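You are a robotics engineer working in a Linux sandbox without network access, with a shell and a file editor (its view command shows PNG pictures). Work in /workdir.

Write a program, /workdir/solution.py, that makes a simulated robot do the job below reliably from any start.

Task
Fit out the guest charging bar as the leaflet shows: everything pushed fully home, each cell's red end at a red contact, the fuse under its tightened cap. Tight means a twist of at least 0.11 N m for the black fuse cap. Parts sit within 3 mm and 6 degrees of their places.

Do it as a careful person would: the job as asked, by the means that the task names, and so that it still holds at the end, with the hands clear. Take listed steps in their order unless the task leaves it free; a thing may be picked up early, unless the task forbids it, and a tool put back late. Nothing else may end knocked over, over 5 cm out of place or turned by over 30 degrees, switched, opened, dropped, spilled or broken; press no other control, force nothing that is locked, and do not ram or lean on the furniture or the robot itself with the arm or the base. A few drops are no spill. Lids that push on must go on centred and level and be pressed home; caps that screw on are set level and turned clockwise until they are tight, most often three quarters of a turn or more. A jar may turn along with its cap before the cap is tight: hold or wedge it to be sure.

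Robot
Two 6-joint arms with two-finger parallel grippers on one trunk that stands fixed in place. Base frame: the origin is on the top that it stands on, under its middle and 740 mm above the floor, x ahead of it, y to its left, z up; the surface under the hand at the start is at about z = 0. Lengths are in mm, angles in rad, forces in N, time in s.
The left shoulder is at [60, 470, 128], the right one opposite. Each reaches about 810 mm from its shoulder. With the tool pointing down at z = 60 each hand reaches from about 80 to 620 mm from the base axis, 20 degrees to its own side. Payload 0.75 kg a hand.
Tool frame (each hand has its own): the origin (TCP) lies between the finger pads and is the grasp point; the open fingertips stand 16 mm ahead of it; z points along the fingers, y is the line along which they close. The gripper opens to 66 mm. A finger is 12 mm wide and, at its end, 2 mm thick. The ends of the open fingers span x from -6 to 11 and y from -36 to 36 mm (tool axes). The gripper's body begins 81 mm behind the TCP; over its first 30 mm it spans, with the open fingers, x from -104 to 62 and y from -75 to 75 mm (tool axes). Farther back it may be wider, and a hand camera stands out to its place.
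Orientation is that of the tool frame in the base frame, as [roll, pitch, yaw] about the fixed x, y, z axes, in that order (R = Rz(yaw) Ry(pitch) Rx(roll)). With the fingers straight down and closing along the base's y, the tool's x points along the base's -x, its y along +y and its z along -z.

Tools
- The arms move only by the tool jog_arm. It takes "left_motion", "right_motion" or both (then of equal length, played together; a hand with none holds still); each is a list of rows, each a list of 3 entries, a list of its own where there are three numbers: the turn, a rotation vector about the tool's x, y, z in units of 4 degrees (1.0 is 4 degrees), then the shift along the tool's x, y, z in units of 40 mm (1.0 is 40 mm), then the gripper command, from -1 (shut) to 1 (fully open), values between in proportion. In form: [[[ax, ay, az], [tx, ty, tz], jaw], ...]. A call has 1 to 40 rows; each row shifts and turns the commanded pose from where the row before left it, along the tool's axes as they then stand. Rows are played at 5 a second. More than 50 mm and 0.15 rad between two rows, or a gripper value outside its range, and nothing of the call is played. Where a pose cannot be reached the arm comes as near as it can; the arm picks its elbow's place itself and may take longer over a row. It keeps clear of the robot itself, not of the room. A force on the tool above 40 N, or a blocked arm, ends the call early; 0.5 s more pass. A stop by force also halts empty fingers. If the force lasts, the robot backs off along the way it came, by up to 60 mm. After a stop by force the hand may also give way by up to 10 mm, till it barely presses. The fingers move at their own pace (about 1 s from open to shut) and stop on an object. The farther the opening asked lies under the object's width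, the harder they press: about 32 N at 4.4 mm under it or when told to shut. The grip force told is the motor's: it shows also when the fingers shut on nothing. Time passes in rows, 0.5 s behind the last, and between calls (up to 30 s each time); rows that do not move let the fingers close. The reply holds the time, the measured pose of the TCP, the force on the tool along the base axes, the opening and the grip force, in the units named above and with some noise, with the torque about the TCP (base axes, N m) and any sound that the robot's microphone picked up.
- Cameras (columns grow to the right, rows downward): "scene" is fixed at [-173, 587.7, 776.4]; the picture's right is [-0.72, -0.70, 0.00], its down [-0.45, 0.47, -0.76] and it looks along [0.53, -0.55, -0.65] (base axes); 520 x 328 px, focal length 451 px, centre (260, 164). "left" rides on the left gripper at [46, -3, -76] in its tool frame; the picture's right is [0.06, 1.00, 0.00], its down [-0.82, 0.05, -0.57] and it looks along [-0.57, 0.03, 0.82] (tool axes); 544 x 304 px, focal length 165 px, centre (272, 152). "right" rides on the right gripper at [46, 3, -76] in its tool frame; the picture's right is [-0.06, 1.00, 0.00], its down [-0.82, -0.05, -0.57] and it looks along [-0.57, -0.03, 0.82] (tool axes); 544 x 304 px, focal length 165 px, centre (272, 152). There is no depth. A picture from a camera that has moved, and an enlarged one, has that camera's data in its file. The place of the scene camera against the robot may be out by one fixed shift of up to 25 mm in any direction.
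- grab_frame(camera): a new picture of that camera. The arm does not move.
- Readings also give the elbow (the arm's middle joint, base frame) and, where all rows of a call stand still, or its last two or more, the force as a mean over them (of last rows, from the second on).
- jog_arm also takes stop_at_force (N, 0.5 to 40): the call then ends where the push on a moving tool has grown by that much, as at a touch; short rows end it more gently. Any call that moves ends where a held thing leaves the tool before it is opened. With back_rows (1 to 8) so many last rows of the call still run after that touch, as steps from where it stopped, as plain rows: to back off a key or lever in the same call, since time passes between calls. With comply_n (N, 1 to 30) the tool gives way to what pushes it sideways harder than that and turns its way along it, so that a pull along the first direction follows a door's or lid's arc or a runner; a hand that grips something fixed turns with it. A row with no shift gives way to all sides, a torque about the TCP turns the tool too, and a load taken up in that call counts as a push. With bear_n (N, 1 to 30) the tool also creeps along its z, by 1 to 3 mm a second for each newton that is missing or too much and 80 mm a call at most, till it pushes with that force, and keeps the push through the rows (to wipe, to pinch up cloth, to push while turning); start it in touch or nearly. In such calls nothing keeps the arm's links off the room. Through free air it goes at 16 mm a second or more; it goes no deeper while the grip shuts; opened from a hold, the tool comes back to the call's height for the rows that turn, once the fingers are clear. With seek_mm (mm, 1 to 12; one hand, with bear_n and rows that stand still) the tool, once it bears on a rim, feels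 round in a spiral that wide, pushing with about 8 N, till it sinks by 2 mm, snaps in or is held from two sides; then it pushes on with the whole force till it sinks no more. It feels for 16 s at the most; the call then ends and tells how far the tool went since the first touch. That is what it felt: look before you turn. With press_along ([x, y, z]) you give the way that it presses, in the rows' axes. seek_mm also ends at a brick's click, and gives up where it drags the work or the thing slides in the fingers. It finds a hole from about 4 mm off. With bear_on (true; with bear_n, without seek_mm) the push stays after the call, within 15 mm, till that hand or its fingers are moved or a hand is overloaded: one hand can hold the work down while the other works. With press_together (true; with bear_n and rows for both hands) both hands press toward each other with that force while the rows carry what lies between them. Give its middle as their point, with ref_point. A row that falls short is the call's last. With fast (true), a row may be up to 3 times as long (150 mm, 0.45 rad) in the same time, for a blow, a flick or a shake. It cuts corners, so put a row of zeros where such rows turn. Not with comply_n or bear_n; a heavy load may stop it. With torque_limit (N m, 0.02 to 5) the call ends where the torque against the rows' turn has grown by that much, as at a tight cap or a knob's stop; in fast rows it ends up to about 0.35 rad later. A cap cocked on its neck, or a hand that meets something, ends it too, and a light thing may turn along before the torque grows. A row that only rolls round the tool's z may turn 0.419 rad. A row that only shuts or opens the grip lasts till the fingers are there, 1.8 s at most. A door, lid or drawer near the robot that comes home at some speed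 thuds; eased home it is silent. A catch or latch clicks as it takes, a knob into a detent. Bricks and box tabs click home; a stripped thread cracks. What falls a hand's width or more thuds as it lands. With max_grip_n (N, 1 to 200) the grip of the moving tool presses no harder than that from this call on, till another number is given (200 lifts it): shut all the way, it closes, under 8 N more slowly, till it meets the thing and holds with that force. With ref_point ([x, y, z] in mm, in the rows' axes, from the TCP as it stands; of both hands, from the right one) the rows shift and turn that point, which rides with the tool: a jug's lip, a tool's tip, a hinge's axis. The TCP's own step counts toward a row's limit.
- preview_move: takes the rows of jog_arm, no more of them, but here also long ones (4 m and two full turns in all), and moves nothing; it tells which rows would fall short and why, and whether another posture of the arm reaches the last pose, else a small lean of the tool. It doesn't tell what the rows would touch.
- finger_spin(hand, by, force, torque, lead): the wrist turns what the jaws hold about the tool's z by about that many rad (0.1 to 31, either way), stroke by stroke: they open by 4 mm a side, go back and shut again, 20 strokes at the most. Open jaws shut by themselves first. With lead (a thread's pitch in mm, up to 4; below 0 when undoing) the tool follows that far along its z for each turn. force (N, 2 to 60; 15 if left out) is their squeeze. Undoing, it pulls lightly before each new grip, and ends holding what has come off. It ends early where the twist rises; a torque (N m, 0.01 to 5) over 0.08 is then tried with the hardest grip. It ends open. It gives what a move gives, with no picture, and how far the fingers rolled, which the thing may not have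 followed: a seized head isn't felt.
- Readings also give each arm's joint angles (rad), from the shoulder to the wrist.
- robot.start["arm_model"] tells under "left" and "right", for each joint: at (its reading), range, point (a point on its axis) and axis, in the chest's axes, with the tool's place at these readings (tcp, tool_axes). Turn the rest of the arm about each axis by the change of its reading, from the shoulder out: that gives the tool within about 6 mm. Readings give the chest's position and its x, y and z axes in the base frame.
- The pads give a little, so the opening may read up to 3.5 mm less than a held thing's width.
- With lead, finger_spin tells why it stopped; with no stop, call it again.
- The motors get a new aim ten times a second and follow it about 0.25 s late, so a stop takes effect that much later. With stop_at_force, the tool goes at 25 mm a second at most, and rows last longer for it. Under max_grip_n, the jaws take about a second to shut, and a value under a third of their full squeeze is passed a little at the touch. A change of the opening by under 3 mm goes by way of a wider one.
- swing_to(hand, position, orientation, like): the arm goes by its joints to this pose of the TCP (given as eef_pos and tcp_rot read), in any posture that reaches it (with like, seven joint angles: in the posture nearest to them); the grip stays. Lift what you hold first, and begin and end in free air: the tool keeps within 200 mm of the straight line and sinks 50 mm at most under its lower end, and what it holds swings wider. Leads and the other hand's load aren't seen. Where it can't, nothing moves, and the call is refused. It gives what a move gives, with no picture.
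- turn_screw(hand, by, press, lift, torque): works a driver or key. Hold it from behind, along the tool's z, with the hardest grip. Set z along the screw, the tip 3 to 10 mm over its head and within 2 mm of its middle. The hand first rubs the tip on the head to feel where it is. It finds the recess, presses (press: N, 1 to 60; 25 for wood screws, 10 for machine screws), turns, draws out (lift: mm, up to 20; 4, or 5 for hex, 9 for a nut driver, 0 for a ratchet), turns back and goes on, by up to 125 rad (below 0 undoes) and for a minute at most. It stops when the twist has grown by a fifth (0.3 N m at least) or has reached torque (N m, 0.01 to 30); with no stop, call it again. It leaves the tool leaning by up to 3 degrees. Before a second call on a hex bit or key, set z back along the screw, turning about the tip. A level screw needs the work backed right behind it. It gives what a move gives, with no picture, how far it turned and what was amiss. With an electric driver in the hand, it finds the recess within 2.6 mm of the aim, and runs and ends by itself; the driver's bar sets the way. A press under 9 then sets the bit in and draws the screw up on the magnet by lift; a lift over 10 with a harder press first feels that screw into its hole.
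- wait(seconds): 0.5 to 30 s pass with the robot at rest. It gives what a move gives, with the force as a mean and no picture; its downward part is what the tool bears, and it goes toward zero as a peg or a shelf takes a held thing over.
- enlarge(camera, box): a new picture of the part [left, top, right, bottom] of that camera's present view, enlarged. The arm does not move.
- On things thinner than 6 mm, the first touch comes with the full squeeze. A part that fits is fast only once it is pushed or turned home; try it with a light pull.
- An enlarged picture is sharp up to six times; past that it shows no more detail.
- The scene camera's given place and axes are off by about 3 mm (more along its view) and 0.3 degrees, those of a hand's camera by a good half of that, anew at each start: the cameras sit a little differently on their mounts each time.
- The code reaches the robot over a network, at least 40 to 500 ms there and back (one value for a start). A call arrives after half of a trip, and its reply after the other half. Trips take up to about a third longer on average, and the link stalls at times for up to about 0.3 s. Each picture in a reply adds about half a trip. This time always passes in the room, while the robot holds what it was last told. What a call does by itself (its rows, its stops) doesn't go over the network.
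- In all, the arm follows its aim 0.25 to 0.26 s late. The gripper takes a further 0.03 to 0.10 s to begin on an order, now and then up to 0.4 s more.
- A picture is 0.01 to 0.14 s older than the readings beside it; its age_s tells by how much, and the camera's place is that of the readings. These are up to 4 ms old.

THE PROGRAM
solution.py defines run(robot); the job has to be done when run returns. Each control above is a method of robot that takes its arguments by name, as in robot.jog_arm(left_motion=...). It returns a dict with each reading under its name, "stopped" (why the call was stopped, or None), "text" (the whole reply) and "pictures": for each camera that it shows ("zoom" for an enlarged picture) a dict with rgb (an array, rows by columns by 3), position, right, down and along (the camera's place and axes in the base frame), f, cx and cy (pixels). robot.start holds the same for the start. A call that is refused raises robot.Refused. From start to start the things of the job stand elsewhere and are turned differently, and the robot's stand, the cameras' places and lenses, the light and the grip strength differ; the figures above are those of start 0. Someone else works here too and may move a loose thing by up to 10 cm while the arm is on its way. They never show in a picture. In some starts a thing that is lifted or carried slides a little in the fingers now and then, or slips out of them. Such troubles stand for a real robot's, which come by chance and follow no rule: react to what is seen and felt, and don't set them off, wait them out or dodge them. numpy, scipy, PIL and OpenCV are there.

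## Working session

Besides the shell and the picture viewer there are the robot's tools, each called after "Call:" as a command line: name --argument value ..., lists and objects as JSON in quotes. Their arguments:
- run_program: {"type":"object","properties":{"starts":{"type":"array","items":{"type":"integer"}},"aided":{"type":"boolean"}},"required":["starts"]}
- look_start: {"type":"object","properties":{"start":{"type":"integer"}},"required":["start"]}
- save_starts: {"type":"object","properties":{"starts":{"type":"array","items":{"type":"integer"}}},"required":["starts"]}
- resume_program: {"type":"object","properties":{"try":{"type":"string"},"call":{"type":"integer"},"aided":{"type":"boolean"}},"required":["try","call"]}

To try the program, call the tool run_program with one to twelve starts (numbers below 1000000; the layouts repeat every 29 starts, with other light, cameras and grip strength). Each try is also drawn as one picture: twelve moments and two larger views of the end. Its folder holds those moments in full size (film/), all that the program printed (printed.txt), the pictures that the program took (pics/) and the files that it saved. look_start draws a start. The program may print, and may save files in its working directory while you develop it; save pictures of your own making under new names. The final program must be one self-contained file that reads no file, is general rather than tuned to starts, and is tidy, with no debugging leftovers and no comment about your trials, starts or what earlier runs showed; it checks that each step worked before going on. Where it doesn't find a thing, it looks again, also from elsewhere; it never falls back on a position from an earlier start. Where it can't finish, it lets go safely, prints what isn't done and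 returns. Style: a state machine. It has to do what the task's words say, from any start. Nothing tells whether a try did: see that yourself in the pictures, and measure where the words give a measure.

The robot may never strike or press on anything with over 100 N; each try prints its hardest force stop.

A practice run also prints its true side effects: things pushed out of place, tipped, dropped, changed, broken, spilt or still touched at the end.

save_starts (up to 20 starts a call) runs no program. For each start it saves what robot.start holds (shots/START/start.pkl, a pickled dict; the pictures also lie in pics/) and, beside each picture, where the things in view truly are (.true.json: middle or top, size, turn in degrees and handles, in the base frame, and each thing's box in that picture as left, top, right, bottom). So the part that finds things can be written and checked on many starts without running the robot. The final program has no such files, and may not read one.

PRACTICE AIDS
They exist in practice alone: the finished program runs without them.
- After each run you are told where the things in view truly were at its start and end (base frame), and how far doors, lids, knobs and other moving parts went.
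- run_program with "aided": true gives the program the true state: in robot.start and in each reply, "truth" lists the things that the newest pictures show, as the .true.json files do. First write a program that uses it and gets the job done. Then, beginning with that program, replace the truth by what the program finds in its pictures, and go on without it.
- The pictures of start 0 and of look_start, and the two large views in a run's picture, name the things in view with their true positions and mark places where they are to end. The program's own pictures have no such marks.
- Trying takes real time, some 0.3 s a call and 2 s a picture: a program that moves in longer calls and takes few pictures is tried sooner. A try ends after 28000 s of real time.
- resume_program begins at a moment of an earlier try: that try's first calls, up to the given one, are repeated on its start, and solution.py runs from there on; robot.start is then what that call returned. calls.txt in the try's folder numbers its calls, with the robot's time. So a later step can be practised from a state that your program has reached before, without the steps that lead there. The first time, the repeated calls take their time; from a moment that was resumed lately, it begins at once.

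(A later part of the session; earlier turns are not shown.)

```bash
cd /workdir/dev; cat ex.py rec.py dv.py build.py; cat ../solution.py
```

```text
"""experiment helpers"""
from dv import *; from rec import Rec
class X:
    def __init__(s,robot):
        s.R=R=Rec(robot); s.arms=arms=[Arm(R,'left'),Arm(R,'right')]; S=[]; bar=None; s.log=R.log; s.sc=Scene()
        for a in arms: a.swing([a.joints_for(s.home(a))])
        for a in arms:
            for x,y,z,yaw,tilt in ((240,150,270,0,0),(300,190,230,-75,0),(330,100,200,50,0)):
                a.swing([a.joints_for(pose([x,a.sign*y,z],turn(EZ*a.sign*yaw*DEG)@DOWN))])
                v=a.photograph(box((150,380),(-350,380),(30,40)) if bar is None else apply(bar,box(160,(-290,260),(30,40))))
                fs=[find_bar(v)]+([] if bar is None else [fit_shape([v],BAR,bar,(25,16,12,9,6,4,2.5,1.5))])
                R.log([None if f is None else (round(f.support,2),int(f.length),ps(f.frame)) for f in fs])
                f=max((f for f in fs if f),key=lambda f:(f.support-.4)*f.length)
                S.append(Sighting.of(a,v,f))
                if bar is None: bar=pose(f.frame[:3,3]*[1,1,0],axes_from(EZ,f.frame[:3,1]))
                bar=calibrate(arms,S,bar,100.)
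                P=apply(f.frame,[(x,y+k*88,40) for x in(-32,32) for y in (-32,32) for k in range(-2,3)]); P=P[v.shows(P)]
                a.white=np.percentile(v.sample(v.project(P)[0][None])[0]*v.white,75,axis=0)
            R.log(a.side,f.support,f.length,ps(bar),a.offsets/DEG,a.stand,a.white)
            a.swing([a.joints_for(s.home(a))])
        s.sc.bar=bar; s.sc.block=bar@pose([146,-6,0]); s.P={p.name.split()[0]+('cap' if 'cap' in p.name else ''):p for p in s.sc.parts}; s.P['purple0']=s.sc.parts[4]
    def home(s,a): return pose([230,a.sign*480,260],DOWN)
    def go(s,a,T,part=None):
        r=route_to(a,T,s.sc.things(part),None if part is None else apply(s.held,part.shape.points[::5]))
        if r is None: s.log('NO ROUTE'); r=[a.joints_for(T)]
        st=a.swing(r)
        if st: s.log('STOP',st)
    def shot(s,a,pts,tag,*items):
        v=a.photograph(pts); s.R.put('view',tag,dict(rgb=v.rgb,f=v.f,cx=v.centre[0]+.5,cy=v.centre[1]+.5),v.camera,v.white,[c[1] for c in v.covers],a.tool,a.opening,items); return v
    def save(s,v,items,tag,others=()): cv2.imwrite(f'v{s.R.n:03d}_{tag}.jpg',draw(v,items,text=f'{s.R.n} {tag}',others=others))
    def extra(s,a): return a.reply[a.side+'_force'],a.opening,[l for l in a.reply['text'].split('\n') if not l.startswith(('left','right','chest','clock'))]
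    def pick(s,a,p,T,yaw,tilt=0,gi=None,prior=None):
        """vertical-ish grip nearest to the wanted tool attitude"""
        want=turn(EY*-tilt*DEG)@turn(EZ*yaw*DEG)@DOWN
        g=min(p.grips,key=lambda g:norm(rotvec_of((T@g.tool)[:3,:3]@want.T))+0.01*g.cost); views=[]
        for back,re in ((100,(9,6,4,2.5,1.5,1)),(45,(4,2.5,1.5,1,.7))):
            H=T@g.tool@pose(-back*EZ)
            s.go(a,H) if back==100 else a.glide(H,15)
            views.append(s.shot(a,apply(T,p.shape.centre)+sphere_points(30)*(p.shape.radius+8),'pick',p.name,T))
            f=fit_shape(views,p.shape,T,re,(T,stiffness((20,20,3),(.1,.1,.3) if prior is None else prior)),s.sc.things(p),0.5); T=f.frame
            s.log('see',p.name,ps(T),f'{f.support:.2f}'); s.save(views[-1],[(p.shape,T)],'pick')
        G=T@g.tool; a.set_jaw(g.width+14); a.glide(G); s.log('miss',a.miss(G,G[:3,3])); a.settle(G,apply(G,10*EZ),0.8,2); s.log('miss',a.miss(G,G[:3,3]))
        a.set_jaw(0); s.held=inv(a.tool)@T; s.grip=g; s.log('grip',g.width,s.extra(a),a.reply[a.side+'_grip_force']); p.frame=None
        a.glide(shifted(G,45*EZ),8); s.log('lift',a.miss(shifted(G,45*EZ),G[:3,3]),s.extra(a))
    def sight(s,a,p,tag,wide=True):
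        shape,_=s.sc.base_of(p); seat=s.base@p.seat; H=a.tool@s.held
        v=s.shot(a,np.vstack([apply(H,p.shape.points),seat[:3,3]+box(64,64,1)]),tag,p.name,H,s.base)
        f=fit_shape([v],p.shape,H,(4,2.5,1.5,1,.6,.4) if wide else (1.5,1,.6,.4),(H,stiffness(2,0.05)))
        d=gap(inv(a.tool)@f.frame,s.held); s.held=inv(a.tool)@f.frame
        ot=s.sc.things(p,p.host,BAR)+[(p.shape,f.frame)]
        b=fit_shape([v],shape,s.base,(4,2.5,1.5,1,.7) if wide else (1.5,1,.7),(s.base,stiffness(3,0.01) if wide else stiffness(1,0.004)),ot)
        e=(b.frame@p.seat)[:3,3]-seat[:3,3]; s.base=b.frame; s.seat=min(p.alike(s.base@p.seat),key=lambda S:norm(gap(S,f.frame)[3:]))
        if p.folds==0: s.seat=pose(s.seat[:3,3],axes_from(s.seat[:3,2],f.frame[:3,1]))
        s.log(tag,p.name,'held d',dg(d),f'{f.support:.2f} base d',e,f'{b.support:.2f} {b.length:.0f} rel',dg(gap(f.frame,s.seat)))
        s.save(v,[(p.shape,f.frame),(shape,b.frame)],tag,[(p.shape,shifted(f.frame,unit(f.frame[:3,3]-v.camera[:3,3])*8))])
    def at(s,h,off=(0,0)): return shifted(s.seat,np.r_[off,h])@inv(s.held)
    def rel(s,a,p):
        H=a.tool@s.held; tip=np.array([0,0,min(p.shape.low[2],0) if p.name!='purple cell' else 0]); return np.r_[apply(H,tip)-apply(s.seat,tip),gap(H,s.seat)[3:]/DEG]
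    def carry(s,a,p,yaw=None):
        s.base=s.sc.base_of(p)[1]; want=a.tool if yaw is None else pose(axes=turn(EZ*yaw*DEG)@DOWN)
        s.seat=min(p.alike(s.base@p.seat),key=lambda S:norm(gap(S@inv(s.held),want)[3:]))
        s.go(a,s.at(p.entry+35),p); s.sight(a,p,'high'); a.glide(s.at(p.entry+8)); s.sight(a,p,'low',False)
    def peck(s,a,p,off=(0,0),tol=0.4,deep=6):
        tip=s.seat[:3,3]+np.r_[off,2.5]; n=s.R.n
        a.settle(s.at(p.entry+2.5,off),tip,tol,5); s.log('hover',off,s.R.n-n,s.rel(a,p))
        a.glide(s.at(p.entry-deep,off),3,(-2*EZ,tip)); r=s.rel(a,p); s.log('   peck',r,'IN' if r[2]<p.entry-3 else 'out',s.extra(a)); return r[2]<p.entry-3
    def press(s,a,p,forces):
        for F in forces:
            G=a.tool; G=shifted(G,-EZ*max(s.rel(a,p)[2],0)*0.5)
            a.glide(G,3,(-F*EZ,s.seat[:3,3]),rest=2); s.log('   press',F,s.rel(a,p),s.extra(a))
        a.glide(a.tool,3,(0*EZ,s.seat[:3,3])); s.log('   eased',s.rel(a,p),s.extra(a))
    def release(s,a,p):
        H=a.tool@s.held; a.set_jaw(s.grip.width+9); a.glide(a.tool@pose(-50*EZ),12); a.set_jaw(66); s.held=inv(a.tool)@H; s.sight(a,p,'done'); p.frame=s.sc.seat_of(p)

def job():
    for k in range(20):
        try: os.close(os.open(f'/tmp/job{k}',os.O_CREAT|os.O_EXCL)); return k
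        except FileExistsError: pass
up=lambda a,b,c,yaw: pose([a,b,c])@spin(yaw*DEG)
def fit_in(x,a,p,forces=(8,16,24),deep=6):
    for k in range(4):
        if x.peck(a,p,deep=deep): break
        a.glide(x.at(p.entry+8)); x.sight(a,p,'again',False)
    x.press(a,p,forces); x.release(a,p)
"""dev wrapper: records every robot call"""
import pickle,time,numpy as np
class Rec:
    def __init__(s,robot):
        s.r=robot; s.start=robot.start; s.Refused=robot.Refused; s.f=open('log.txt','w'); s.p=open('rec.pkl','wb'); s.n=0; s.t0=time.time(); s.clock=0
        pickle.dump(('start',{},robot.start),s.p)
    def log(s,*a): print(f'[{s.n} {s.clock:.0f}s]',*a,file=s.f,flush=True)
    def put(s,*a): pickle.dump(('put',s.n,a),s.p); s.p.flush()
    def __getattr__(s,name):
        fn=getattr(s.r,name)
        def w(**k):
            r=fn(**k); s.n+=1; s.clock=r.get('clock',s.clock)
            if r.get('truth'): s.truth=r['truth']
            pickle.dump((name,k,{a:b for a,b in r.items() if a!='pictures'}),s.p); s.p.flush(); return r
        return w
def load(path):
    out=[]
    with open(path+'/rec.pkl','rb') as f:
        while True:
            try: out.append(pickle.load(f))
            except EOFError: return out
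import os; os.environ['OPENBLAS_NUM_THREADS']='1'
import sys,pickle,glob,time,json; sys.path.insert(0,'/workdir/dev')
from sol import *
np.set_printoptions(precision=2,suppress=True,linewidth=200)
def cam_of(p): 
    R=np.array([p['right'],p['down'],p['along']]).T; u,_,vt=np.linalg.svd(R); return pose(p['position'],u@vt)
def tool_of(r,h): return pose(r[h+'_eef_pos'],Rotation.from_euler('xyz',r[h+'_tcp_rot']).as_matrix())
def draw(view,items,scale=1,gamma=0.7,text='',others=(),crop=None):
    im=(255*(view.rgb[...,::-1]/255.)**gamma).astype('uint8'); im=cv2.resize(im,None,fx=scale,fy=scale,interpolation=cv2.INTER_CUBIC)
    for shape,T in items:
        eye=apply(inv(T),view.camera[:3,3]); px=norm(np.clip(eye,shape.low,shape.high)-eye)/view.f
        P=apply(T,shape.outline(eye,max(px*4/scale,0.2)).points); P=P[view.shows(P,others)]
        for u in (view.project(P)[0]+0.5)*scale-0.5: cv2.circle(im,(int(round(u[0]*8)),int(round(u[1]*8))),5,(255,255,0) if shape.solids[0].colour not in('teal','blue','green') else (255,0,255),-1,cv2.LINE_AA,3)
    if crop is not None:
        c=(view.project(apply(items[0][1],items[0][0].centre))[0]*scale); im=cv2.getRectSubPix(im,(crop,crop),(float(int(c[0]))+.5,float(int(c[1]))+.5))
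    cv2.putText(im,text,(3,14),0,0.45,(0,255,255),1,cv2.LINE_AA)
    return im
def sheet(ims,cols=3,out='/tmp/m.jpg'):
    h=max(i.shape[0] for i in ims);w=max(i.shape[1] for i in ims); M=np.zeros((h*((len(ims)+cols-1)//cols),w*cols,3),'uint8')
    for k,i in enumerate(ims): M[k//cols*h:k//cols*h+i.shape[0],k%cols*w:k%cols*w+i.shape[1]]=i
    cv2.imwrite(out,M,[1,92])
def ps(T): return np.r_[T[:3,3],Rotation.from_matrix(T[:3,:3]).as_euler('xyz')/DEG]
def dg(g): return np.r_[g[:3],g[3:]/DEG]
def fit_dims(build,P,free,items,rounds=4,reach=0.8,sig=1.0):
    """items: list of [views, T, prior|None]; bundle-adjust the named dimensions."""
    from scipy.spatial import cKDTree
    P=dict(P)
    for it in range(rounds):
        S=build(**P); pieces=S.solids+S.marks
        dS=[]
        for k in free:
            S2=build(**{**P,k:P[k]+0.01}); dS.append([(b.points-a.points)/0.01 for a,b in zip(pieces,S2.solids+S2.marks)])
        n=len(free); H=np.eye(n)/sig**2; g=np.zeros(n); sup=[]
        for item in items:
            views,T,prior=item[:3]
            f=fit_shape(views,S,T,[reach*1.5,reach],prior); item[1]=T=f.frame; sup.append(f.support)
            A=np.zeros((6+n,6+n)); b=np.zeros(6+n); A[:6,:6]+=np.eye(6)*1e-3
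            if prior is not None: A[:6,:6]+=prior[1]; b[:6]+=prior[1]@gap(prior[0],T)
            for v in views:
                sc=Scan(v,S,T,reach)
                if sc.count<6: continue
                off,m=sc.match(np.zeros(sc.count),sc.reach*0.6); J=np.zeros((sc.count,n)); pull=sc.jacobian[:,:3]@T[:3,:3]
                for o in np.unique(sc.line.owners):
                    r=np.flatnonzero(sc.line.owners==o); V=pieces[o].points
                    d=V[None]-sc.line.points[r][:,None]; t=(d*sc.line.tangents[r][:,None]).sum(-1); e=norm(d-t[...,None]*sc.line.tangents[r][:,None])
                    i=np.argmin(e+1e3*(t>0),1); j=np.argmin(e+1e3*(t<=0),1); a=np.arange(len(r)); w=(-t[a,i]/(t[a,j]-t[a,i]+1e-9))[:,None]
                    for k in range(n): J[r,k]=((dS[k][o][i]*(1-w)+dS[k][o][j]*w)*pull[r]).sum(1)
                R=np.hstack([sc.jacobian,J]); w=m*np.maximum(sc.weights,0.5); A+=R.T@(R*w[:,None]); b+=R.T@(off*w)
            K=A[6:,:6]@np.linalg.inv(A[:6,:6]); H+=A[6:,6:]-K@A[:6,6:]; g+=b[6:]-K@b[:6]
        d=np.linalg.solve(H,g); sd=np.sqrt(np.diag(np.linalg.inv(H)))
        for k,x in zip(free,d): P[k]+=x
    print(' '.join(f'{k}={P[k]:.2f}({s:.2f})' for k,s in zip(free,sd)),'sup',np.array(sup) if len(sup)<16 else np.percentile(sup,[0,25,50,100]))
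    return P
def views_of(d):
    import rec
    out=[]
    for x in rec.load(d):
        if x[0]=='put' and x[2][0]=='view':
            _,tag,pic,cam,white,cov,tool,op,items=x[2]
            v=View(pic,cam,white,list(zip((FINGER,FINGER_MIRRORED),cov))); v.tag,v.n,v.tool,v.op,v.items=tag,x[1],tool,op,items; out.append(v)
    return out
import glob,sys
src=''.join(open(f).read() for f in sorted(glob.glob('/workdir/dev/src/*.py'))).rstrip()+'\n'
open(sys.argv[1] if len(sys.argv)>1 else '/workdir/dev/sol.py','w').write(src)
import sys; sys.path.insert(0,'/workdir/dev')
from ex import *
def show(x,a,b,p,yaws):
    c=np.array([200,a.sign*40,130.])
    for k,yaw in enumerate(yaws):
        x.go(a,pose(c,turn(EZ*yaw*DEG)@DOWN),p)
        if k==0:
            H=a.tool@x.held; x.shot(a,apply(H,p.shape.centre)+sphere_points(40)*(p.shape.radius+3),'own',p.name,H)
            z=unit([0.15,a.sign*0.85,-0.5]); x.go(b,pose(c+[-20,-a.sign*135,-25],axes_from(z,np.cross(z,-EZ))))
        H=a.tool@x.held; x.shot(b,apply(H,p.shape.centre)+sphere_points(40)*(p.shape.radius+6),'side',p.name,H,a.tool,a.opening)
    x.go(b,pose([150,b.sign*330,230],DOWN))
def back(x,a,p,T):
    G=T@inv(x.held); x.go(a,shifted(G,45*EZ),p); a.glide(shifted(G,15*EZ)); a.glide(shifted(G,1*EZ)); a.set_jaw(x.grip.width+12); a.glide(shifted(G,60*EZ)); a.set_jaw(66)
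def run(robot):
    j=job(); x=X(robot); L,R=x.arms; P=x.P; x.log('JOB',j,os.getcwd())
    W=x.sc.bar@pose([-280,-18.4,0]); U=lambda *a: W@up(*a)
    if j==0:
        p=P['yellow']; x.pick(L,p,U(359,280,12,-130),-40,0,prior=(.01,.01,.3)); show(x,L,R,p,(0,-45,-90,90,30)); back(x,L,p,U(150,250,13,0))
        p=P['teal']; x.pick(L,p,U(461,86,24,89),0,10,prior=(.01,.01,.3)); show(x,L,R,p,(0,-45,-90,90,30))
        h=apply(x.sc.bar,[0,-240,40])
        for yaw,tilt in ((0,0),(90,25),(-80,25),(10,30)):
            x.go(R,pose(h,turn(EZ*yaw*DEG)@turn(EY*-tilt*DEG)@DOWN)@pose(-70*EZ)); x.shot(R,h+box(110,(-50,90),1),'holder')
    if j==1:
        a=L
        for T in (pose([280,100,120],DOWN),):
            q=a.joints_for(T); a.swing([q+2*DEG,q]); x.R.put('s',-1,q,a.joints)
            for jn in (0,2,4,5):
                for d in [-.1]*5+[.1]*12+[-.1]*7:
                    q=q.copy(); q[jn]+=d*DEG; a.play([forward(a.shoulder,q)]); x.R.put('s',jn,q,a.joints)
            C=a.commanded
            for ax in (0,1):
                for d in [-.4]*10+[.4]*14:
                    C=shifted(C,np.eye(3)[ax]*d); a.play([C]); x.R.put('c',ax,inverse(a.shoulder,C),a.joints,C[:3,3],a.read[:3,3])
```

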